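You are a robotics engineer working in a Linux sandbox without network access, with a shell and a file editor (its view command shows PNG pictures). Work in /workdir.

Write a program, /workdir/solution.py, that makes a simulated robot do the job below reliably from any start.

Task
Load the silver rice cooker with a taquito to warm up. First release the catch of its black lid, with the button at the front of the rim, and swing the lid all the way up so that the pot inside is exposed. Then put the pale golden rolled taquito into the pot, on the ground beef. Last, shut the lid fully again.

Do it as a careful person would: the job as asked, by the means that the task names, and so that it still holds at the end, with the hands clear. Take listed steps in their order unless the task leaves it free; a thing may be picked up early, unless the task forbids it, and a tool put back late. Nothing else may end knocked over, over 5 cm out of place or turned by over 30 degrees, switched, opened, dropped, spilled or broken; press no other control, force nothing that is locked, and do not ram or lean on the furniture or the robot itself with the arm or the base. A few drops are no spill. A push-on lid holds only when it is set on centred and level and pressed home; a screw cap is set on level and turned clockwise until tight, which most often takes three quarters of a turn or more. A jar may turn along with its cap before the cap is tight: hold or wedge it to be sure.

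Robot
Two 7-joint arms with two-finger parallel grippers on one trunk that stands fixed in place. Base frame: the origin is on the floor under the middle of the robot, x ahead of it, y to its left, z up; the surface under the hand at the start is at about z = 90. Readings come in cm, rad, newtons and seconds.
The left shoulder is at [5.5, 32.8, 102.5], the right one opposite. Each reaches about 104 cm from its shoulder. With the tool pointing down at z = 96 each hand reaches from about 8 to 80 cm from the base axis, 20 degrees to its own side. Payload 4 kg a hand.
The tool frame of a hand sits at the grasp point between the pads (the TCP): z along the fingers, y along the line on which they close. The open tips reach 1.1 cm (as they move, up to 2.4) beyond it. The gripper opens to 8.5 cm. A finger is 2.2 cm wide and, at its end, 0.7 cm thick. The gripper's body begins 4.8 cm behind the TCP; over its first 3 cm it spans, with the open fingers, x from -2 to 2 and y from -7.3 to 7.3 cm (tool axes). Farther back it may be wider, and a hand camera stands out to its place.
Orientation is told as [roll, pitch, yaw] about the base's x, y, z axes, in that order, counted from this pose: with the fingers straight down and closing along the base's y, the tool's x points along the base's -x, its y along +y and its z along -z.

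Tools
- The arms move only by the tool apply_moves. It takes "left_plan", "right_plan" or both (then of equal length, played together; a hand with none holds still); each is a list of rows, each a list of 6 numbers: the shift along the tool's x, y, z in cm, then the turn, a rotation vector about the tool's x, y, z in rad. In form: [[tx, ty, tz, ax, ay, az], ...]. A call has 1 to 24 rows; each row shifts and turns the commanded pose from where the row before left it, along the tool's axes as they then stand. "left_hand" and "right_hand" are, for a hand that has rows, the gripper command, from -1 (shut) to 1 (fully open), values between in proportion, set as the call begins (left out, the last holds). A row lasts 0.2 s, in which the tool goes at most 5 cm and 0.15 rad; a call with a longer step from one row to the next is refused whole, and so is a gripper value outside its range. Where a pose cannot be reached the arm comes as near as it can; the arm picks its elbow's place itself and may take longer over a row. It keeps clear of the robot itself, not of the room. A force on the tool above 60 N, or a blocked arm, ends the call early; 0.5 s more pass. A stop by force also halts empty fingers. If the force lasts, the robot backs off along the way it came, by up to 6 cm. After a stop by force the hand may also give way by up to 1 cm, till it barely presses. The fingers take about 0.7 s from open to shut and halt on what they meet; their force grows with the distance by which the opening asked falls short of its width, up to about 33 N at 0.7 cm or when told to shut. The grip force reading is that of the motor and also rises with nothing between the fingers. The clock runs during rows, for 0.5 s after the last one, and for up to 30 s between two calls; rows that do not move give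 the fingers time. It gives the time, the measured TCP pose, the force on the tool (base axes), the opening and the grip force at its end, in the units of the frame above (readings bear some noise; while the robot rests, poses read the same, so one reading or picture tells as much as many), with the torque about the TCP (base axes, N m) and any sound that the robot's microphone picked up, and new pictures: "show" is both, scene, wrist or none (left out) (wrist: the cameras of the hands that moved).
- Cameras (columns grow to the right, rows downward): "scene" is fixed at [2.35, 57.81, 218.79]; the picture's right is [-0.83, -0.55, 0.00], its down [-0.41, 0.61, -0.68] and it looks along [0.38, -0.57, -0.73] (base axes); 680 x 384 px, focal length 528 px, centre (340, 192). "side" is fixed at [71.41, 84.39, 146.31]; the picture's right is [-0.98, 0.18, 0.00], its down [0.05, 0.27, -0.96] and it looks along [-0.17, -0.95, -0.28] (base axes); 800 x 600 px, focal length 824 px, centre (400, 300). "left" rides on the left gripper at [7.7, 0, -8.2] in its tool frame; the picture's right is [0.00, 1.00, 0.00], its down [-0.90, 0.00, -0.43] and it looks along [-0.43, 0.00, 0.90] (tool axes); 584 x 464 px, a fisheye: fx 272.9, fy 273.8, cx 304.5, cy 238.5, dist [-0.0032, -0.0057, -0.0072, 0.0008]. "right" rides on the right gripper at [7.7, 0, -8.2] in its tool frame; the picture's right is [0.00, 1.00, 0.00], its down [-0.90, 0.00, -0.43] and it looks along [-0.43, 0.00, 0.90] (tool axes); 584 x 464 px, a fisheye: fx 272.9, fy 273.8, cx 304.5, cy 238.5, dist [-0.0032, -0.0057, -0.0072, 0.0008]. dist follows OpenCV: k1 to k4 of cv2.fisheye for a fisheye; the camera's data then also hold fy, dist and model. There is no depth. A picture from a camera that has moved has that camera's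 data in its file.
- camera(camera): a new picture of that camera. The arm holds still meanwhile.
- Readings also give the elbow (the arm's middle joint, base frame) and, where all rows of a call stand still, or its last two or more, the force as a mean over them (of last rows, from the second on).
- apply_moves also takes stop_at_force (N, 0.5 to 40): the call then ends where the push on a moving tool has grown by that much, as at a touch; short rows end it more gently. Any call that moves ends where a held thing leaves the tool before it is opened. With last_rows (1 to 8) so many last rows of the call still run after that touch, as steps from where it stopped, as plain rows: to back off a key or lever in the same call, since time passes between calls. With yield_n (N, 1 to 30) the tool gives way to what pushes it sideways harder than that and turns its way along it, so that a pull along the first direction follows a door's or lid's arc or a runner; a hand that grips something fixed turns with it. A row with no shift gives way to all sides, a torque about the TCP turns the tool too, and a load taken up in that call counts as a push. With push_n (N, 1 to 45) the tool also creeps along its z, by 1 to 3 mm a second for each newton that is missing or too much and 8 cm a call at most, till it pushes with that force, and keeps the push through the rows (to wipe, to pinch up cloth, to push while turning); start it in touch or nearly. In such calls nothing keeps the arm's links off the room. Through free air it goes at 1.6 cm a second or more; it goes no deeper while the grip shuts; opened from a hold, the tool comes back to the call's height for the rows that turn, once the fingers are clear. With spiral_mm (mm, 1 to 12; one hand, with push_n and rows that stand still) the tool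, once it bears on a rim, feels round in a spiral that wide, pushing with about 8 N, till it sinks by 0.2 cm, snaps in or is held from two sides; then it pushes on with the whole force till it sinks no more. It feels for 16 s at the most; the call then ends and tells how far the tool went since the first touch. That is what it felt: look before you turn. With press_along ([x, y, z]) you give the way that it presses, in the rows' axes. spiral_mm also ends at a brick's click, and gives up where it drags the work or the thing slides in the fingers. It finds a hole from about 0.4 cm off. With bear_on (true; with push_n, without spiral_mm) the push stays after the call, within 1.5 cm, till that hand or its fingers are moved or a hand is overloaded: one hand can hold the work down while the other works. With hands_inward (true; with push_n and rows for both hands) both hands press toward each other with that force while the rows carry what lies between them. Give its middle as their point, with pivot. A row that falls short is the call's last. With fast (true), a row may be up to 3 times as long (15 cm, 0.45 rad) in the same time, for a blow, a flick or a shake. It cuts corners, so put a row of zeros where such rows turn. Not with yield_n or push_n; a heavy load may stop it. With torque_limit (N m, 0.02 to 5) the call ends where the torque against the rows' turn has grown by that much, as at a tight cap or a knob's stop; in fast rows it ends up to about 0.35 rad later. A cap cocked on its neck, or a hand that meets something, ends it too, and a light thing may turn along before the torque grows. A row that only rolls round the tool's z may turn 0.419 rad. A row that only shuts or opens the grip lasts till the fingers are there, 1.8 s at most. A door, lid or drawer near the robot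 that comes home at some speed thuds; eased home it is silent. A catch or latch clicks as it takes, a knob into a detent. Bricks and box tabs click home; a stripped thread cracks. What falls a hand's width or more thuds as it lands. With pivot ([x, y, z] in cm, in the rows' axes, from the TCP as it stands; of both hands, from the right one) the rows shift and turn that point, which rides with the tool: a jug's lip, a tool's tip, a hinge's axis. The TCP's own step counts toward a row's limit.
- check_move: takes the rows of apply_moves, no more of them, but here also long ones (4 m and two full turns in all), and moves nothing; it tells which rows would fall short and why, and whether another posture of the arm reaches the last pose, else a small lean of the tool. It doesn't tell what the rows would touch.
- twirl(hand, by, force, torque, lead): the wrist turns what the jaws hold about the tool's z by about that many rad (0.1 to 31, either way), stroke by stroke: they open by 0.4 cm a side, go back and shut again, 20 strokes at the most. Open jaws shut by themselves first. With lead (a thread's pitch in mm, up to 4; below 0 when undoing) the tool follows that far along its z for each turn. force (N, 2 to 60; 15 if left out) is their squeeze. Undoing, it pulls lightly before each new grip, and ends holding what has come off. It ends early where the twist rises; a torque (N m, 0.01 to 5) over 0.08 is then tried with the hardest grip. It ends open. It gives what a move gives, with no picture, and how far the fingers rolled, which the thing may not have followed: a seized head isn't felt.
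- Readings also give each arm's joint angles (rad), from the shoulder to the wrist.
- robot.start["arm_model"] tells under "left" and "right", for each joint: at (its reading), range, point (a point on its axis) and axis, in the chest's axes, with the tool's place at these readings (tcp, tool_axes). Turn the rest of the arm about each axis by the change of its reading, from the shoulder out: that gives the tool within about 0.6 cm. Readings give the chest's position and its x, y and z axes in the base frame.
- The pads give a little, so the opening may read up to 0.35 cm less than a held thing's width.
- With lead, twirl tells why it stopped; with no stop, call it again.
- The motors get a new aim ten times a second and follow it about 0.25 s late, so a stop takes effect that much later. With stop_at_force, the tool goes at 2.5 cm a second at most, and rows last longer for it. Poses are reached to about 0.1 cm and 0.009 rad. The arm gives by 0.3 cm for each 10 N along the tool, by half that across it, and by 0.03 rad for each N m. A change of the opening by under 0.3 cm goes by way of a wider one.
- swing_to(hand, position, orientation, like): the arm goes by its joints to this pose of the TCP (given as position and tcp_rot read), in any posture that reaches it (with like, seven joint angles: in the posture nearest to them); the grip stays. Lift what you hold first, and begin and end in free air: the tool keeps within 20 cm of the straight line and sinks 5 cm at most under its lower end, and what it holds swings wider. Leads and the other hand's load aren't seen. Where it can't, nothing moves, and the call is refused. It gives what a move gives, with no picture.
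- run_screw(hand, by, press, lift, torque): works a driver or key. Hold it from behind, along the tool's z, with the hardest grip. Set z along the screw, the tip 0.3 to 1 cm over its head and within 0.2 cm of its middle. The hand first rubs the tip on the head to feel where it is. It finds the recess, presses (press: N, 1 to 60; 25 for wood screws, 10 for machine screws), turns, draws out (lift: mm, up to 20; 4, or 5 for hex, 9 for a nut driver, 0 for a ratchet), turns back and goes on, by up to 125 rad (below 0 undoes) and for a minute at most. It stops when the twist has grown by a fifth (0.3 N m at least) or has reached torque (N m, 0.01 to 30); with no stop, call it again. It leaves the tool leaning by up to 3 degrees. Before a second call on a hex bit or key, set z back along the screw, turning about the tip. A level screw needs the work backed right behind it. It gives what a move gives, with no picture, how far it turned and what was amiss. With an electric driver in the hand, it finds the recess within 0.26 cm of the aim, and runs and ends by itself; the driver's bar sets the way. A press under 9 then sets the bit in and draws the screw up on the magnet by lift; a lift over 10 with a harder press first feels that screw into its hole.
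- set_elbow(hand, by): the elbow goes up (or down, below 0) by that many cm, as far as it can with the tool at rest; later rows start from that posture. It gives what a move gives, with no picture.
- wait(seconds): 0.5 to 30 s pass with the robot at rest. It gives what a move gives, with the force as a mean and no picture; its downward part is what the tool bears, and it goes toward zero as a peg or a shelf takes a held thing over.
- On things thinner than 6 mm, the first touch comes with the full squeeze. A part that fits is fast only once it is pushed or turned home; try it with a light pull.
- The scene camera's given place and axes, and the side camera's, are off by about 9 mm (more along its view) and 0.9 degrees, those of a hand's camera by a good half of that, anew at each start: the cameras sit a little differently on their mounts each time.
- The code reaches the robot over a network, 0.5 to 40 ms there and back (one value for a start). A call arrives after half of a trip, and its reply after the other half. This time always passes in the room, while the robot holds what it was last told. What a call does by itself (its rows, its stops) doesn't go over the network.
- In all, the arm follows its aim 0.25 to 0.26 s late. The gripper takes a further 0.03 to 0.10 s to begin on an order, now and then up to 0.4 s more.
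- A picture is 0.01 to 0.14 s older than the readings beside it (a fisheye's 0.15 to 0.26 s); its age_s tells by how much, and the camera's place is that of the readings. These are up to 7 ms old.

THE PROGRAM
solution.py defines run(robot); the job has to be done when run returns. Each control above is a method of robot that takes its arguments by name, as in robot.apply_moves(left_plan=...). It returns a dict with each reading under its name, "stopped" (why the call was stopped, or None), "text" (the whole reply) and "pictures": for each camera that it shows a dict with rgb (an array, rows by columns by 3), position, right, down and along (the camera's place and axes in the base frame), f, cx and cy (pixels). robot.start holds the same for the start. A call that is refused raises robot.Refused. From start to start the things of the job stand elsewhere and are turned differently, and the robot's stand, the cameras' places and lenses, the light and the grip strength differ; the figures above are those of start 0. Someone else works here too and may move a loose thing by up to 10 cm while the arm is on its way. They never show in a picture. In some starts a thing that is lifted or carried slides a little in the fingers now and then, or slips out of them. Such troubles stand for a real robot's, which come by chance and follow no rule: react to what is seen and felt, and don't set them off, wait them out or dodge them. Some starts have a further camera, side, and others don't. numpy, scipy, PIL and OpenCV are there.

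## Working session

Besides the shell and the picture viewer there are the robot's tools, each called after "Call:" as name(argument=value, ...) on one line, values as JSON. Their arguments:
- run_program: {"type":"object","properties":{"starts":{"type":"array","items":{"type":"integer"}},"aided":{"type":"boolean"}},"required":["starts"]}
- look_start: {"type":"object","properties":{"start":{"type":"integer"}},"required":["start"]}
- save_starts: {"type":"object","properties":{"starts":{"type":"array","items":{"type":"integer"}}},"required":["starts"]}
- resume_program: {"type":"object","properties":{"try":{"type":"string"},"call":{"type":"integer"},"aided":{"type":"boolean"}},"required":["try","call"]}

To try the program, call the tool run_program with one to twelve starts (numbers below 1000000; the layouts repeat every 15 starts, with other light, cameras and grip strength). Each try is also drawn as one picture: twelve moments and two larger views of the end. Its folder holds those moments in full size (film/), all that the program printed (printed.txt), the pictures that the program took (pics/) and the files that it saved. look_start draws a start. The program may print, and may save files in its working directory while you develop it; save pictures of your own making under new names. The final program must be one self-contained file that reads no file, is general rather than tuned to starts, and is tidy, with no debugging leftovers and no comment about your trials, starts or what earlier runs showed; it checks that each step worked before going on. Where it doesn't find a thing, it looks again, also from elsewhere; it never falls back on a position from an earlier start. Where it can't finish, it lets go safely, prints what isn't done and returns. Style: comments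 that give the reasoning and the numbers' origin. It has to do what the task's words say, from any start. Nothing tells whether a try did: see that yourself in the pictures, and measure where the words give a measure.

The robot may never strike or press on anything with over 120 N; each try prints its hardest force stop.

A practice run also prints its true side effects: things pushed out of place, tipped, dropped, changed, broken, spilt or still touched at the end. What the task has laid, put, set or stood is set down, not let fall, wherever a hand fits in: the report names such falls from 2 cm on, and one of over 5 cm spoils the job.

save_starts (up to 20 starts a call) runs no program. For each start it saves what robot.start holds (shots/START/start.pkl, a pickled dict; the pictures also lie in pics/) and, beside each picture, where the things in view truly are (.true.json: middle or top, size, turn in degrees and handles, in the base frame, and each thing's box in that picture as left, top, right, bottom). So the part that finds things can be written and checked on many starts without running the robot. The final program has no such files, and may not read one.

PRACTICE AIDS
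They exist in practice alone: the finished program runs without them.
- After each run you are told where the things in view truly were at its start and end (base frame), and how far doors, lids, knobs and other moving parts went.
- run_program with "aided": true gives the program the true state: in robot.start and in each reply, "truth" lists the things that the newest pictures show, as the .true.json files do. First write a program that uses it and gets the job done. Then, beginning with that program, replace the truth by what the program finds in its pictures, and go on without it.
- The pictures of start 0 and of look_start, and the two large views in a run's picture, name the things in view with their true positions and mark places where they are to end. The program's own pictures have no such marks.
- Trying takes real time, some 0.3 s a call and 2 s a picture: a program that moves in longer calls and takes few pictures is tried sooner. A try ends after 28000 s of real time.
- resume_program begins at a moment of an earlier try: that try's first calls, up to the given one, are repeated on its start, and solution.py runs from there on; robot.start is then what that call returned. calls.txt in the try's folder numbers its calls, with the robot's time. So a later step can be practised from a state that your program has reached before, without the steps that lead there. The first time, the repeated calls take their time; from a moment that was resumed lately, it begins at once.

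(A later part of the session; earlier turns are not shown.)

Call:
run_program(starts=[1005,1006,1007,1008,1009,1010,1011,1012,1013,1014,1015,1016], aided=false)

```text
start 1005: the program ran to its end; ended at 113 s after 81 calls; force stops 0; side effects: none; picture: runs/033_start1005/film.png
truly, at the start (base frame, cm): rice cooker lid middle [77.6, 1.7, 108.1], turned to 1.2 degrees (shut 0.0, open 91.0); taquito middle [37.0, -26.6, 90.9], turned -80.0 degrees; black air fryer plug middle [54.0, -58.8, 106.2], turned -180.0 degrees; small bowl middle [57.0, 49.5, 92.0], turned -90.0 degrees; cooking spoon middle [65.5, -31.5, 91.5], turned 68.0 degrees; potato wedge bag middle [70.8, 27.1, 92.0]; lid release button middle [68.5, 8.0, 102.8], slid to -0.0 (shut 0.0, open 0.4); taco shell middle [60.2, 62.3, 93.2], turned 4.0 degrees
truly, at the end (base frame, cm): rice cooker lid middle [77.6, 1.7, 108.1], turned to 1.2 degrees (shut 0.0, open 91.0); taquito middle [77.4, 2.0, 103.5], turned -34.0 degrees; lid release button middle [68.5, 8.0, 102.8], slid to -0.0 (shut 0.0, open 0.4); potato wedge bag middle [70.8, 27.1, 92.0]; cook button middle [71.0, -7.1, 96.3], slid to -0.0 (shut 0.0, open 0.2); rice cooker middle [78.0, 1.4, 98.2], turned -124.0 degrees; orange air fryer heat dial middle [87.4, 25.8, 116.7], turned to 0.0 degrees (shut 0.0, open 240.0); orange air fryer timer dial middle [90.3, 13.4, 116.7], turned to 0.0 degrees (shut 0.0, open 240.0); small bowl middle [57.0, 49.5, 92.0], turned -90.0 degrees; orange air fryer basket middle [97.5, 21.6, 100.2], turned -77.0 degrees; cooking spoon middle [65.5, -31.5, 91.5], turned 68.0 degrees; black air fryer heat dial middle [91.1, -36.8, 114.9], turned to 0.0 degrees (shut 0.0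, open 240.0)
truly, parts that move: rice cooker lid turns from 0 (shut) to 91 (open) degrees: 1.2 at the start, -0 to 91 on the way, 1.2 at the end; lid release button slides from 0 (shut) to 4 (open) mm: -0 at the start, -0 to 3 on the way, -0 at the end; cook button slides from 0 (shut) to 2 (open) mm: -0 at the start, -0 to -0 on the way, -0 at the end; orange air fryer heat dial turns from 0 (shut) to 240 (open) degrees: 0 at the start, 0 to 0 on the way, 0 at the end; orange air fryer timer dial turns from 0 (shut) to 240 (open) degrees: 0 at the start, 0 to 0 on the way, 0 at the end; black air fryer heat dial turns from 0 (shut) to 240 (open) degrees: 0 at the start, 0 to 0 on the way, 0 at the end; black air fryer timer dial turns from 0 (shut) to 240 (open) degrees: 0 at the start, 0 to 0 on the way, 0 at the end
Done: the taquito was laid on the beef and the lid is shut.

start 1006: the program ran to its end; ended at 104 s after 69 calls; force stops 0; side effects: none; picture: runs/033_start1006/film.png
truly, at the start (base frame, cm): rice cooker lid middle [72.6, 6.7, 108.1], turned to 1.2 degrees (shut 0.0, open 91.0); taquito middle [30.9, -1.4, 90.9], turned -47.0 degrees; black air fryer plug middle [49.0, -53.8, 106.2], turned -180.0 degrees; cooking spoon middle [60.5, -26.5, 91.5], turned 68.0 degrees; small bowl middle [52.0, 54.5, 92.0], turned -90.0 degrees; lid release button middle [63.5, 13.0, 102.8], slid to -0.0 (shut 0.0, open 0.4); potato wedge bag middle [65.8, 32.1, 92.0]; black air fryer heat dial middle [86.1, -31.8, 114.9], turned to 0.0 degrees (shut 0.0, open 240.0); black air fryer timer dial middle [86.1, -41.8, 114.9], turned to 0.0 degrees (shut 0.0, open 240.0); cook button middle [66.0, -2.1, 96.3], slid to -0.0 (shut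 0.0, open 0.2); warm button middle [69.3, -3.7, 96.3], slid to -0.0 (shut 0.0, open 0.2); packet drawer middle [39.6, -33.9, 74.2], slid to 0.0 (shut 0.0, open 34.0); black air fryer cord middle [78.6, -53.2, 91.7]; taco shell middle [55.2, 67.3, 93.2], turned 4.0 degrees
truly, at the end (base frame, cm): rice cooker lid middle [72.6, 6.7, 108.1], turned to 1.2 degrees (shut 0.0, open 91.0); taquito middle [72.3, 6.6, 103.5], turned -34.0 degrees; lid release button middle [63.5, 13.0, 102.8], slid to -0.0 (shut 0.0, open 0.4); potato wedge bag middle [65.8, 32.1, 92.0]; cook button middle [66.0, -2.1, 96.3], slid to -0.0 (shut 0.0, open 0.2); rice cooker middle [73.0, 6.4, 98.2], turned -124.0 degrees; orange air fryer heat dial middle [82.4, 30.8, 116.7], turned to 0.0 degrees (shut 0.0, open 240.0); orange air fryer timer dial middle [85.3, 18.4, 116.7], turned to 0.0 degrees (shut 0.0, open 240.0); cooking spoon middle [60.5, -26.5, 91.5], turned 68.0 degrees; orange air fryer basket middle [92.5, 26.6, 100.2], turned -77.0 degrees; small bowl middle [52.0, 54.5, 92.0], turned -90.0 degrees; black air fryer heat dial middle [86.1, -31.8, 114.9], turned to 0.0 degrees (shut 0.0, open 240.0); linen drawer middle [39.6, 8.4, 74.2], slid to 0.0 (shut 0.0, open 34.0)
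truly, parts that move: rice cooker lid turns from 0 (shut) to 91 (open) degrees: 1.2 at the start, -0 to 91 on the way, 1.2 at the end; lid release button slides from 0 (shut) to 4 (open) mm: -0 at the start, -0 to 3.1 on the way, -0 at the end; black air fryer heat dial turns from 0 (shut) to 240 (open) degrees: 0 at the start, 0 to 0 on the way, 0 at the end; black air fryer timer dial turns from 0 (shut) to 240 (open) degrees: 0 at the start, 0 to 0 on the way, 0 at the end; cook button slides from 0 (shut) to 2 (open) mm: -0 at the start, -0 to -0 on the way, -0 at the end; warm button slides from 0 (shut) to 2 (open) mm: -0 at the start, -0 to -0 on the way, -0 at the end; packet drawer slides from 0 (shut) to 340 (open) mm: 0 at the start, 0 to 0 on the way, 0 at the end; linen drawer slides from 0 (shut) to 340 (open) mm: 0 at the start, 0 to 0 on the way, 0 at the end
Done: the taquito was laid on the beef and the lid is shut.

start 1007: the program ran to its end; ended at 105 s after 69 calls; force stops 0; side effects: none; picture: runs/033_start1007/film.png
truly, at the start (base frame, cm): rice cooker lid middle [77.6, 6.7, 108.1], turned to 1.2 degrees (shut 0.0, open 91.0); taquito middle [42.1, 10.3, 90.9], turned 13.0 degrees; black air fryer plug middle [54.0, -53.8, 106.2], turned -180.0 degrees; cooking spoon middle [65.5, -26.5, 91.5], turned 68.0 degrees; small bowl middle [57.0, 54.5, 92.0], turned -90.0 degrees; lid release button middle [68.5, 13.0, 102.8], slid to -0.0 (shut 0.0, open 0.4); potato wedge bag middle [70.8, 32.1, 92.0]; black air fryer heat dial middle [91.1, -31.8, 114.9], turned to 0.0 degrees (shut 0.0, open 240.0); cook button middle [71.0, -2.1, 96.3], slid to -0.0 (shut 0.0, open 0.2); black air fryer timer dial middle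 [91.1, -41.8, 114.9], turned to 0.0 degrees (shut 0.0, open 240.0); black air fryer cord middle [83.6, -53.2, 91.7]
truly, at the end (base frame, cm): rice cooker lid middle [77.6, 6.7, 108.1], turned to 1.2 degrees (shut 0.0, open 91.0); taquito middle [77.1, 6.8, 103.5], turned -34.0 degrees; lid release button middle [68.5, 13.0, 102.8], slid to -0.0 (shut 0.0, open 0.4); potato wedge bag middle [70.8, 32.1, 92.0]; rice cooker middle [78.0, 6.4, 98.2], turned -124.0 degrees; orange air fryer heat dial middle [87.4, 30.8, 116.7], turned to 0.0 degrees (shut 0.0, open 240.0); orange air fryer timer dial middle [90.3, 18.4, 116.7], turned to 0.0 degrees (shut 0.0, open 240.0); cooking spoon middle [65.5, -26.5, 91.5], turned 68.0 degrees; orange air fryer basket middle [97.5, 26.6, 100.2], turned -77.0 degrees; small bowl middle [57.0, 54.5, 92.0], turned -90.0 degrees; black air fryer heat dial middle [91.1, -31.8, 114.9], turned to 0.0 degrees (shut 0.0, open 240.0)
truly, parts that move: rice cooker lid turns from 0 (shut) to 91 (open) degrees: 1.2 at the start, -0 to 91 on the way, 1.2 at the end; lid release button slides from 0 (shut) to 4 (open) mm: -0 at the start, -0 to 3.1 on the way, -0 at the end; black air fryer heat dial turns from 0 (shut) to 240 (open) degrees: 0 at the start, 0 to 0 on the way, 0 at the end; cook button slides from 0 (shut) to 2 (open) mm: -0 at the start, -0 to -0 on the way, -0 at the end; black air fryer timer dial turns from 0 (shut) to 240 (open) degrees: 0 at the start, 0 to 0 on the way, 0 at the end; warm button slides from 0 (shut) to 2 (open) mm: -0 at the start, -0 to -0 on the way, -0 at the end; orange air fryer heat dial turns from 0 (shut) to 240 (open) degrees: 0 at the start, 0 to 0 on the way, 0 at the end; orange air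 fryer timer dial turns from 0 (shut) to 240 (open) degrees: 0 at the start, 0 to 0 on the way, 0 at the end
Done: the taquito was laid on the beef and the lid is shut.

start 1008: the program ran to its end; ended at 100 s after 69 calls; force stops 0; side effects: none; picture: runs/033_start1008/film.png
truly, at the start (base frame, cm): rice cooker lid middle [72.6, 6.7, 108.1], turned to 1.2 degrees (shut 0.0, open 91.0); taquito middle [43.0, 17.0, 90.9], turned 68.0 degrees; black air fryer plug middle [49.0, -53.8, 106.2], turned -180.0 degrees; cooking spoon middle [60.5, -26.5, 91.5], turned 68.0 degrees; small bowl middle [52.0, 54.5, 92.0], turned -90.0 degrees; lid release button middle [63.5, 13.0, 102.8], slid to -0.0 (shut 0.0, open 0.4); potato wedge bag middle [65.8, 32.1, 92.0]; black air fryer heat dial middle [86.1, -31.8, 114.9], turned to 0.0 degrees (shut 0.0, open 240.0); black air fryer timer dial middle [86.1, -41.8, 114.9], turned to 0.0 degrees (shut 0.0, open 240.0); cook button middle [66.0, -2.1, 96.3], slid to -0.0 (shut 0.0, open 0.2); warm button middle [69.3, -3.7, 96.3], slid to -0.0 (shut 0.0, open 0.2); black air fryer cord middle [78.6, -53.2, 91.7]; taco shell middle [55.2, 67.3, 93.2], turned 4.0 degrees
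truly, at the end (base frame, cm): rice cooker lid middle [72.6, 6.7, 108.1], turned to 1.2 degrees (shut 0.0, open 91.0); taquito middle [72.4, 7.0, 103.4], turned 147.0 degrees; lid release button middle [63.5, 13.0, 102.8], slid to -0.0 (shut 0.0, open 0.4); potato wedge bag middle [65.8, 32.1, 92.0]; rice cooker middle [73.0, 6.4, 98.2], turned -124.0 degrees; orange air fryer heat dial middle [82.4, 30.8, 116.7], turned to 0.0 degrees (shut 0.0, open 240.0); orange air fryer timer dial middle [85.3, 18.4, 116.7], turned to 0.0 degrees (shut 0.0, open 240.0); orange air fryer basket middle [92.5, 26.6, 100.2], turned -77.0 degrees; small bowl middle [52.0, 54.5, 92.0], turned -90.0 degrees; cooking spoon middle [60.5, -26.5, 91.5], turned 68.0 degrees; black air fryer heat dial middle [86.1, -31.8, 114.9], turned to 0.0 degrees (shut 0.0, open 240.0)
truly, parts that move: rice cooker lid turns from 0 (shut) to 91 (open) degrees: 1.2 at the start, -0 to 91 on the way, 1.2 at the end; lid release button slides from 0 (shut) to 4 (open) mm: -0 at the start, -0 to 3.1 on the way, -0 at the end; black air fryer heat dial turns from 0 (shut) to 240 (open) degrees: 0 at the start, 0 to 0 on the way, 0 at the end; black air fryer timer dial turns from 0 (shut) to 240 (open) degrees: 0 at the start, 0 to 0 on the way, 0 at the end; cook button slides from 0 (shut) to 2 (open) mm: -0 at the start, -0 to -0 on the way, -0 at the end; warm button slides from 0 (shut) to 2 (open) mm: -0 at the start, -0 to -0 on the way, -0 at the end; orange air fryer heat dial turns from 0 (shut) to 240 (open) degrees: 0 at the start, 0 to 0 on the way, 0 at the end; orange air fryer timer dial turns from 0 (shut) to 240 (open) degrees: 0 at the start, 0 to 0 on the way, 0 at the end
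Done: the taquito was laid on the beef and the lid is shut.

start 1009: the program ran to its end; ended at 105 s after 69 calls; force stops 0; side effects: none; picture: runs/033_start1009/film.png
truly, at the start (base frame, cm): rice cooker lid middle [77.6, 1.7, 108.1], turned to 1.2 degrees (shut 0.0, open 91.0); taquito middle [35.5, 2.9, 90.9], turned 152.0 degrees; black air fryer plug middle [54.0, -58.8, 106.2], turned -180.0 degrees; small bowl middle [57.0, 49.5, 92.0], turned -90.0 degrees; cooking spoon middle [65.5, -31.5, 91.5], turned 68.0 degrees; packet drawer middle [44.6, -38.9, 74.2], slid to 0.0 (shut 0.0, open 34.0); potato wedge bag middle [70.8, 27.1, 92.0]; lid release button middle [68.5, 8.0, 102.8], slid to -0.0 (shut 0.0, open 0.4); taco shell middle [60.2, 62.3, 93.2], turned 4.0 degrees
truly, at the end (base frame, cm): rice cooker lid middle [77.6, 1.7, 108.1], turned to 1.2 degrees (shut 0.0, open 91.0); taquito middle [77.1, 1.7, 103.5], turned 145.0 degrees; lid release button middle [68.5, 8.0, 102.8], slid to -0.0 (shut 0.0, open 0.4); potato wedge bag middle [70.8, 27.1, 92.0]; rice cooker middle [78.0, 1.4, 98.2], turned -124.0 degrees; orange air fryer heat dial middle [87.4, 25.8, 116.7], turned to 0.0 degrees (shut 0.0, open 240.0); orange air fryer timer dial middle [90.3, 13.4, 116.7], turned to 0.0 degrees (shut 0.0, open 240.0); small bowl middle [57.0, 49.5, 92.0], turned -90.0 degrees; orange air fryer basket middle [97.5, 21.6, 100.2], turned -77.0 degrees; cooking spoon middle [65.5, -31.5, 91.5], turned 68.0 degrees; black air fryer heat dial middle [91.1, -36.8, 114.9], turned to 0.0 degrees (shut 0.0, open 240.0); linen drawer middle [44.6, 3.4, 74.2], slid to 0.0 (shut 0.0, open 34.0)
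truly, parts that move: rice cooker lid turns from 0 (shut) to 91 (open) degrees: 1.2 at the start, -0 to 91 on the way, 1.2 at the end; packet drawer slides from 0 (shut) to 340 (open) mm: 0 at the start, 0 to 0 on the way, 0 at the end; lid release button slides from 0 (shut) to 4 (open) mm: -0 at the start, -0 to 3.5 on the way, -0 at the end; linen drawer slides from 0 (shut) to 340 (open) mm: 0 at the start, 0 to 0 on the way, 0 at the end; cook button slides from 0 (shut) to 2 (open) mm: -0 at the start, -0 to -0 on the way, -0 at the end; orange air fryer heat dial turns from 0 (shut) to 240 (open) degrees: 0 at the start, 0 to 0 on the way, 0 at the end; orange air fryer timer dial turns from 0 (shut) to 240 (open) degrees: 0 at the start, 0 to 0 on the way, 0 at the end; warm button slides from 0 (shut) to 2 (open) mm: -0 at the start, -0 to -0 on the way, -0 at the end
Done: the taquito was laid on the beef and the lid is shut.

start 1010: the program ran to its end; ended at 105 s after 69 calls; force stops 0; side effects: none; picture: runs/033_start1010/film.png
truly, at the start (base frame, cm): rice cooker lid middle [77.6, 6.7, 108.1], turned to 1.2 degrees (shut 0.0, open 91.0); taquito middle [39.7, 5.4, 90.9], turned 17.0 degrees; black air fryer plug middle [54.0, -53.8, 106.2], turned -180.0 degrees; cooking spoon middle [65.5, -26.5, 91.5], turned 68.0 degrees; small bowl middle [57.0, 54.5, 92.0], turned -90.0 degrees; lid release button middle [68.5, 13.0, 102.8], slid to -0.0 (shut 0.0, open 0.4); potato wedge bag middle [70.8, 32.1, 92.0]; black air fryer heat dial middle [91.1, -31.8, 114.9], turned to 0.0 degrees (shut 0.0, open 240.0); cook button middle [71.0, -2.1, 96.3], slid to -0.0 (shut 0.0, open 0.2); warm button middle [74.3, -3.7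, 96.3], slid to -0.0 (shut 0.0, open 0.2); black air fryer timer dial middle [91.1, -41.8, 114.9], turned to 0.0 degrees (shut 0.0, open 240.0); black air fryer cord middle [83.6, -53.2, 91.7]
truly, at the end (base frame, cm): rice cooker lid middle [77.6, 6.7, 108.1], turned to 1.2 degrees (shut 0.0, open 91.0); taquito middle [77.0, 6.7, 103.5], turned -35.0 degrees; lid release button middle [68.5, 13.0, 102.8], slid to -0.0 (shut 0.0, open 0.4); potato wedge bag middle [70.8, 32.1, 92.0]; cook button middle [71.0, -2.1, 96.3], slid to -0.0 (shut 0.0, open 0.2); rice cooker middle [78.0, 6.4, 98.2], turned -124.0 degrees; orange air fryer heat dial middle [87.4, 30.8, 116.7], turned to 0.0 degrees (shut 0.0, open 240.0); orange air fryer timer dial middle [90.3, 18.4, 116.7], turned to 0.0 degrees (shut 0.0, open 240.0); cooking spoon middle [65.5, -26.5, 91.5], turned 68.0 degrees; orange air fryer basket middle [97.5, 26.6, 100.2], turned -77.0 degrees; small bowl middle [57.0, 54.5, 92.0], turned -90.0 degrees; black air fryer heat dial middle [91.1, -31.8, 114.9], turned to 0.0 degrees (shut 0.0, open 240.0)
truly, parts that move: rice cooker lid turns from 0 (shut) to 91 (open) degrees: 1.2 at the start, -0 to 91 on the way, 1.2 at the end; lid release button slides from 0 (shut) to 4 (open) mm: -0 at the start, -0 to 3 on the way, -0 at the end; black air fryer heat dial turns from 0 (shut) to 240 (open) degrees: 0 at the start, 0 to 0 on the way, 0 at the end; cook button slides from 0 (shut) to 2 (open) mm: -0 at the start, -0 to -0 on the way, -0 at the end; warm button slides from 0 (shut) to 2 (open) mm: -0 at the start, -0 to -0 on the way, -0 at the end; black air fryer timer dial turns from 0 (shut) to 240 (open) degrees: 0 at the start, 0 to 0 on the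 way, 0 at the end; orange air fryer heat dial turns from 0 (shut) to 240 (open) degrees: 0 at the start, 0 to 0 on the way, 0 at the end; orange air fryer timer dial turns from 0 (shut) to 240 (open) degrees: 0 at the start, 0 to 0 on the way, 0 at the end
Done: the taquito was laid on the beef and the lid is shut.

start 1011: the program ran to its end; ended at 111 s after 80 calls; force stops 0; side effects: none; picture: runs/033_start1011/film.png
truly, at the start (base frame, cm): rice cooker lid middle [77.6, 6.7, 108.1], turned to 1.2 degrees (shut 0.0, open 91.0); taquito middle [50.8, 15.2, 90.9], turned 117.0 degrees; black air fryer plug middle [54.0, -53.8, 106.2], turned -180.0 degrees; cooking spoon middle [65.5, -26.5, 91.5], turned 68.0 degrees; small bowl middle [57.0, 54.5, 92.0], turned -90.0 degrees; lid release button middle [68.5, 13.0, 102.8], slid to -0.0 (shut 0.0, open 0.4); potato wedge bag middle [70.8, 32.1, 92.0]
truly, at the end (base frame, cm): rice cooker lid middle [77.6, 6.7, 108.1], turned to 1.2 degrees (shut 0.0, open 91.0); taquito middle [77.1, 6.8, 103.6], turned 145.0 degrees; lid release button middle [68.5, 13.0, 102.8], slid to -0.0 (shut 0.0, open 0.4); potato wedge bag middle [70.8, 32.1, 92.0]; rice cooker middle [78.0, 6.4, 98.2], turned -124.0 degrees; orange air fryer heat dial middle [87.4, 30.8, 116.7], turned to 0.0 degrees (shut 0.0, open 240.0); orange air fryer timer dial middle [90.3, 18.4, 116.7], turned to 0.0 degrees (shut 0.0, open 240.0); orange air fryer basket middle [97.5, 26.6, 100.2], turned -77.0 degrees; small bowl middle [57.0, 54.5, 92.0], turned -90.0 degrees; cooking spoon middle [65.5, -26.5, 91.5], turned 68.0 degrees; black air fryer heat dial middle [91.1, -31.8, 114.9], turned to 0.0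 degrees (shut 0.0, open 240.0)
truly, parts that move: rice cooker lid turns from 0 (shut) to 91 (open) degrees: 1.2 at the start, -0 to 91 on the way, 1.2 at the end; lid release button slides from 0 (shut) to 4 (open) mm: -0 at the start, -0 to 3.1 on the way, -0 at the end; cook button slides from 0 (shut) to 2 (open) mm: -0 at the start, -0 to -0 on the way, -0 at the end; warm button slides from 0 (shut) to 2 (open) mm: -0 at the start, -0 to -0 on the way, -0 at the end; orange air fryer heat dial turns from 0 (shut) to 240 (open) degrees: 0 at the start, 0 to 0 on the way, 0 at the end; orange air fryer timer dial turns from 0 (shut) to 240 (open) degrees: 0 at the start, 0 to 0 on the way, 0 at the end; black air fryer heat dial turns from 0 (shut) to 240 (open) degrees: 0 at the start, 0 to 0 on the way, 0 at the end; black air fryer timer dial turns from 0 (shut) to 240 (open) degrees: 0 at the start, 0 to 0 on the way, 0 at the end
Done: the taquito was laid on the beef and the lid is shut.

start 1012: the program ran to its end; ended at 111 s after 72 calls; force stops 0; side effects: none; picture: runs/033_start1012/film.png
truly, at the start (base frame, cm): rice cooker lid middle [82.6, 6.7, 108.1], turned to 1.2 degrees (shut 0.0, open 91.0); taquito middle [54.3, 15.5, 90.9], turned 70.0 degrees; black air fryer plug middle [59.0, -53.8, 106.2], turned -180.0 degrees; cooking spoon middle [70.5, -26.5, 91.5], turned 68.0 degrees; small bowl middle [62.0, 54.5, 92.0], turned -90.0 degrees; lid release button middle [73.5, 13.0, 102.8], slid to -0.0 (shut 0.0, open 0.4); potato wedge bag middle [75.8, 32.1, 92.0]; cook button middle [76.0, -2.1, 96.3], slid to -0.0 (shut 0.0, open 0.2)
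truly, at the end (base frame, cm): rice cooker lid middle [82.6, 6.7, 108.1], turned to 1.2 degrees (shut 0.0, open 91.0); taquito middle [82.3, 6.7, 103.5], turned -35.0 degrees; lid release button middle [73.5, 13.0, 102.8], slid to -0.0 (shut 0.0, open 0.4); potato wedge bag middle [75.8, 32.1, 92.0]; cook button middle [76.0, -2.1, 96.3], slid to -0.0 (shut 0.0, open 0.2); rice cooker middle [83.0, 6.4, 98.2], turned -124.0 degrees; orange air fryer heat dial middle [92.4, 30.8, 116.7], turned to 0.0 degrees (shut 0.0, open 240.0); orange air fryer timer dial middle [95.3, 18.4, 116.7], turned to 0.0 degrees (shut 0.0, open 240.0); small bowl middle [62.0, 54.5, 92.0], turned -90.0 degrees; orange air fryer basket middle [102.5, 26.6, 100.2], turned -77.0 degrees; cooking spoon middle [70.5, -26.5, 91.5], turned 68.0 degrees; black air fryer heat dial middle [96.1, -31.8, 114.9], turned to 0.0 degrees (shut 0.0, open 240.0)
truly, parts that move: rice cooker lid turns from 0 (shut) to 91 (open) degrees: 1.2 at the start, -0 to 91 on the way, 1.2 at the end; lid release button slides from 0 (shut) to 4 (open) mm: -0 at the start, -0 to 3.1 on the way, -0 at the end; cook button slides from 0 (shut) to 2 (open) mm: -0 at the start, -0 to -0 on the way, -0 at the end; warm button slides from 0 (shut) to 2 (open) mm: -0 at the start, -0 to -0 on the way, -0 at the end; orange air fryer heat dial turns from 0 (shut) to 240 (open) degrees: 0 at the start, 0 to 0 on the way, 0 at the end; orange air fryer timer dial turns from 0 (shut) to 240 (open) degrees: 0 at the start, 0 to 0 on the way, 0 at the end; black air fryer heat dial turns from 0 (shut) to 240 (open) degrees: 0 at the start, 0 to 0 on the way, 0 at the end; black air fryer timer dial turns from 0 (shut) to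 240 (open) degrees: 0 at the start, 0 to 0 on the way, 0 at the end
Done: the taquito was laid on the beef and the lid is shut.

start 1013: the program ran to its end; ended at 104 s after 69 calls; force stops 0; side effects: none; picture: runs/033_start1013/film.png
truly, at the start (base frame, cm): rice cooker lid middle [82.6, 6.7, 108.1], turned to 1.2 degrees (shut 0.0, open 91.0); taquito middle [41.7, -8.8, 90.9], turned -6.0 degrees; inner pot middle [82.5, 6.8, 99.8], turned -124.0 degrees; black air fryer plug middle [59.0, -53.8, 106.2], turned -180.0 degrees; cooking spoon middle [70.5, -26.5, 91.5], turned 68.0 degrees; small bowl middle [62.0, 54.5, 92.0], turned -90.0 degrees; packet drawer middle [49.6, -33.9, 74.2], slid to 0.0 (shut 0.0, open 34.0); lid release button middle [73.5, 13.0, 102.8], slid to -0.0 (shut 0.0, open 0.4); potato wedge bag middle [75.8, 32.1, 92.0]
truly, at the end (base frame, cm): rice cooker lid middle [82.6, 6.7, 108.1], turned to 1.2 degrees (shut 0.0, open 91.0); taquito middle [82.2, 6.6, 103.5], turned -35.0 degrees; inner pot middle [82.5, 6.8, 99.8], turned -124.0 degrees; lid release button middle [73.5, 13.0, 102.8], slid to -0.0 (shut 0.0, open 0.4); potato wedge bag middle [75.8, 32.1, 92.0]; rice cooker middle [83.0, 6.4, 98.2], turned -124.0 degrees; orange air fryer heat dial middle [92.4, 30.8, 116.7], turned to 0.0 degrees (shut 0.0, open 240.0); orange air fryer timer dial middle [95.3, 18.4, 116.7], turned to 0.0 degrees (shut 0.0, open 240.0); cooking spoon middle [70.5, -26.5, 91.5], turned 68.0 degrees; orange air fryer basket middle [102.5, 26.6, 100.2], turned -77.0 degrees; small bowl middle [62.0, 54.5, 92.0], turned -90.0 degrees; black air fryer heat dial middle [96.1, -31.8, 114.9], turned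 to 0.0 degrees (shut 0.0, open 240.0)
truly, parts that move: rice cooker lid turns from 0 (shut) to 91 (open) degrees: 1.2 at the start, -0 to 91 on the way, 1.2 at the end; packet drawer slides from 0 (shut) to 340 (open) mm: 0 at the start, 0 to 0 on the way, 0 at the end; lid release button slides from 0 (shut) to 4 (open) mm: -0 at the start, -0 to 3 on the way, -0 at the end; cook button slides from 0 (shut) to 2 (open) mm: -0 at the start, -0 to -0 on the way, -0 at the end; warm button slides from 0 (shut) to 2 (open) mm: -0 at the start, -0 to -0 on the way, -0 at the end; orange air fryer heat dial turns from 0 (shut) to 240 (open) degrees: 0 at the start, 0 to 0 on the way, 0 at the end; orange air fryer timer dial turns from 0 (shut) to 240 (open) degrees: 0 at the start, 0 to 0 on the way, 0 at the end; black air fryer heat dial turns from 0 (shut) to 240 (open) degrees: 0 at the start, 0 to 0 on the way, 0 at the end
Done: the taquito was laid on the beef and the lid is shut.

start 1014: the program ran to its end; ended at 103 s after 69 calls; force stops 0; side effects: none; picture: runs/033_start1014/film.png
truly, at the start (base frame, cm): rice cooker lid middle [72.6, 11.7, 108.1], turned to 1.2 degrees (shut 0.0, open 91.0); taquito middle [27.1, -0.4, 90.9], turned 106.0 degrees; black air fryer plug middle [49.0, -48.8, 106.2], turned -180.0 degrees; cooking spoon middle [60.5, -21.5, 91.5], turned 68.0 degrees; lid release button middle [63.5, 18.0, 102.8], slid to -0.0 (shut 0.0, open 0.4); potato wedge bag middle [65.8, 37.1, 92.0]; small bowl middle [52.0, 59.5, 92.0], turned -90.0 degrees; linen drawer middle [39.6, 13.4, 74.2], slid to 0.0 (shut 0.0, open 34.0); rice cooker middle [73.0, 11.4, 98.2], turned -124.0 degrees
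truly, at the end (base frame, cm): rice cooker lid middle [72.6, 11.7, 108.1], turned to 1.2 degrees (shut 0.0, open 91.0); taquito middle [72.5, 12.1, 103.5], turned 147.0 degrees; lid release button middle [63.5, 18.0, 102.8], slid to -0.0 (shut 0.0, open 0.4); potato wedge bag middle [65.8, 37.1, 92.0]; cook button middle [66.0, 2.9, 96.3], slid to -0.0 (shut 0.0, open 0.2); rice cooker middle [73.0, 11.4, 98.2], turned -124.0 degrees; orange air fryer heat dial middle [82.4, 35.8, 116.7], turned to 0.0 degrees (shut 0.0, open 240.0); orange air fryer timer dial middle [85.3, 23.4, 116.7], turned to 0.0 degrees (shut 0.0, open 240.0); small bowl middle [52.0, 59.5, 92.0], turned -90.0 degrees; orange air fryer basket middle [92.5, 31.6, 100.2], turned -77.0 degrees; cooking spoon middle [60.5, -21.5, 91.5], turned 68.0 degrees; black air fryer heat dial middle [86.1, -26.8, 114.9], turned to 0.0 degrees (shut 0.0, open 240.0); linen drawer middle [39.6, 13.4, 74.2], slid to 0.0 (shut 0.0, open 34.0)
truly, parts that move: rice cooker lid turns from 0 (shut) to 91 (open) degrees: 1.2 at the start, -0 to 91 on the way, 1.2 at the end; lid release button slides from 0 (shut) to 4 (open) mm: -0 at the start, -0 to 2.9 on the way, -0 at the end; linen drawer slides from 0 (shut) to 340 (open) mm: 0 at the start, 0 to 0 on the way, 0 at the end; cook button slides from 0 (shut) to 2 (open) mm: -0 at the start, -0 to -0 on the way, -0 at the end; orange air fryer timer dial turns from 0 (shut) to 240 (open) degrees: 0 at the start, 0 to 0 on the way, 0 at the end; orange air fryer heat dial turns from 0 (shut) to 240 (open) degrees: 0 at the start, 0 to 0 on the way, 0 at the end; warm button slides from 0 (shut) to 2 (open) mm: -0 at the start, -0 to -0 on the way, -0 at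 the end; black air fryer heat dial turns from 0 (shut) to 240 (open) degrees: 0 at the start, 0 to 0 on the way, 0 at the end
Done: the taquito was laid on the beef and the lid is shut.

start 1015: the program ran to its end; ended at 136 s after 99 calls; force stops 0; side effects: none; picture: runs/033_start1015/film.png
truly, at the start (base frame, cm): rice cooker lid middle [82.6, 1.7, 108.1], turned to 1.2 degrees (shut 0.0, open 91.0); taquito middle [54.8, 5.7, 90.9], turned -161.0 degrees; inner pot middle [82.5, 1.8, 99.8], turned -124.0 degrees; black air fryer plug middle [59.0, -58.8, 106.2], turned -180.0 degrees; small bowl middle [62.0, 49.5, 92.0], turned -90.0 degrees; cooking spoon middle [70.5, -31.5, 91.5], turned 68.0 degrees; potato wedge bag middle [75.8, 27.1, 92.0]
truly, at the end (base frame, cm): rice cooker lid middle [82.6, 1.7, 108.1], turned to 1.2 degrees (shut 0.0, open 91.0); taquito middle [82.0, 1.7, 103.5], turned 145.0 degrees; lid release button middle [73.5, 8.0, 102.8], slid to -0.0 (shut 0.0, open 0.4); potato wedge bag middle [75.8, 27.1, 92.0]; cook button middle [76.0, -7.1, 96.3], slid to -0.0 (shut 0.0, open 0.2); warm button middle [79.3, -8.7, 96.3], slid to -0.0 (shut 0.0, open 0.2); rice cooker middle [83.0, 1.4, 98.2], turned -124.0 degrees; orange air fryer heat dial middle [92.4, 25.8, 116.7], turned to 0.0 degrees (shut 0.0, open 240.0); orange air fryer timer dial middle [95.3, 13.4, 116.7], turned to 0.0 degrees (shut 0.0, open 240.0); cooking spoon middle [70.5, -31.5, 91.5], turned 68.0 degrees; orange air fryer basket middle [102.5, 21.6, 100.2], turned -77.0 degrees; small bowl middle [62.0, 49.5, 92.0], turned -90.0 degrees; black air fryer heat dial middle [96.1, -36.8, 114.9], turned to 0.0 degrees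 (shut 0.0, open 240.0)
truly, parts that move: rice cooker lid turns from 0 (shut) to 91 (open) degrees: 1.2 at the start, -0 to 91 on the way, 1.2 at the end; lid release button slides from 0 (shut) to 4 (open) mm: -0 at the start, -0 to 3.1 on the way, -0 at the end; cook button slides from 0 (shut) to 2 (open) mm: -0 at the start, -0 to -0 on the way, -0 at the end; orange air fryer heat dial turns from 0 (shut) to 240 (open) degrees: 0 at the start, 0 to 0 on the way, 0 at the end; orange air fryer timer dial turns from 0 (shut) to 240 (open) degrees: 0 at the start, 0 to 0 on the way, 0 at the end; warm button slides from 0 (shut) to 2 (open) mm: -0 at the start, -0 to -0 on the way, -0 at the end; black air fryer heat dial turns from 0 (shut) to 240 (open) degrees: 0 at the start, 0 to 0 on the way, 0 at the end; black air fryer timer dial turns from 0 (shut) to 240 (open) degrees: 0 at the start, 0 to 0 on the way, 0 at the end
Looking for it again: the taquito slipped out of the fingers.
Done: the taquito was laid on the beef and the lid is shut.

start 1016: the program ran to its end; ended at 106 s after 69 calls; force stops 0; side effects: none; picture: runs/033_start1016/film.png
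truly, at the start (base frame, cm): rice cooker lid middle [82.6, 6.7, 108.1], turned to 1.2 degrees (shut 0.0, open 91.0); taquito middle [51.7, 3.3, 90.9], turned -10.0 degrees; black air fryer plug middle [59.0, -53.8, 106.2], turned -180.0 degrees; cooking spoon middle [70.5, -26.5, 91.5], turned 68.0 degrees; small bowl middle [62.0, 54.5, 92.0], turned -90.0 degrees; lid release button middle [73.5, 13.0, 102.8], slid to -0.0 (shut 0.0, open 0.4); potato wedge bag middle [75.8, 32.1, 92.0]
truly, at the end (base frame, cm): rice cooker lid middle [82.6, 6.7, 108.1], turned to 1.2 degrees (shut 0.0, open 91.0); taquito middle [82.2, 6.7, 103.5], turned -35.0 degrees; lid release button middle [73.5, 13.0, 102.8], slid to -0.0 (shut 0.0, open 0.4); potato wedge bag middle [75.8, 32.1, 92.0]; cook button middle [76.0, -2.1, 96.3], slid to -0.0 (shut 0.0, open 0.2); rice cooker middle [83.0, 6.4, 98.2], turned -124.0 degrees; orange air fryer heat dial middle [92.4, 30.8, 116.7], turned to 0.0 degrees (shut 0.0, open 240.0); orange air fryer timer dial middle [95.3, 18.4, 116.7], turned to 0.0 degrees (shut 0.0, open 240.0); small bowl middle [62.0, 54.5, 92.0], turned -90.0 degrees; orange air fryer basket middle [102.5, 26.6, 100.2], turned -77.0 degrees; cooking spoon middle [70.5, -26.5, 91.5], turned 68.0 degrees; black air fryer heat dial middle [96.1, -31.8, 114.9], turned to 0.0 degrees (shut 0.0, open 240.0)
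truly, parts that move: rice cooker lid turns from 0 (shut) to 91 (open) degrees: 1.2 at the start, -0 to 91 on the way, 1.2 at the end; lid release button slides from 0 (shut) to 4 (open) mm: -0 at the start, -0 to 3.2 on the way, -0 at the end; cook button slides from 0 (shut) to 2 (open) mm: -0 at the start, -0 to -0 on the way, -0 at the end; warm button slides from 0 (shut) to 2 (open) mm: -0 at the start, -0 to -0 on the way, -0 at the end; orange air fryer heat dial turns from 0 (shut) to 240 (open) degrees: 0 at the start, 0 to 0 on the way, 0 at the end; orange air fryer timer dial turns from 0 (shut) to 240 (open) degrees: 0 at the start, 0 to 0 on the way, 0 at the end; black air fryer heat dial turns from 0 (shut) to 240 (open) degrees: 0 at the start, 0 to 0 on the way, 0 at the end; black air fryer timer dial turns from 0 (shut) to 240 (open) degrees: 0 at the start, 0 to 0 on the way, 0 at the end
Done: the taquito was laid on the beef and the lid is shut.
```

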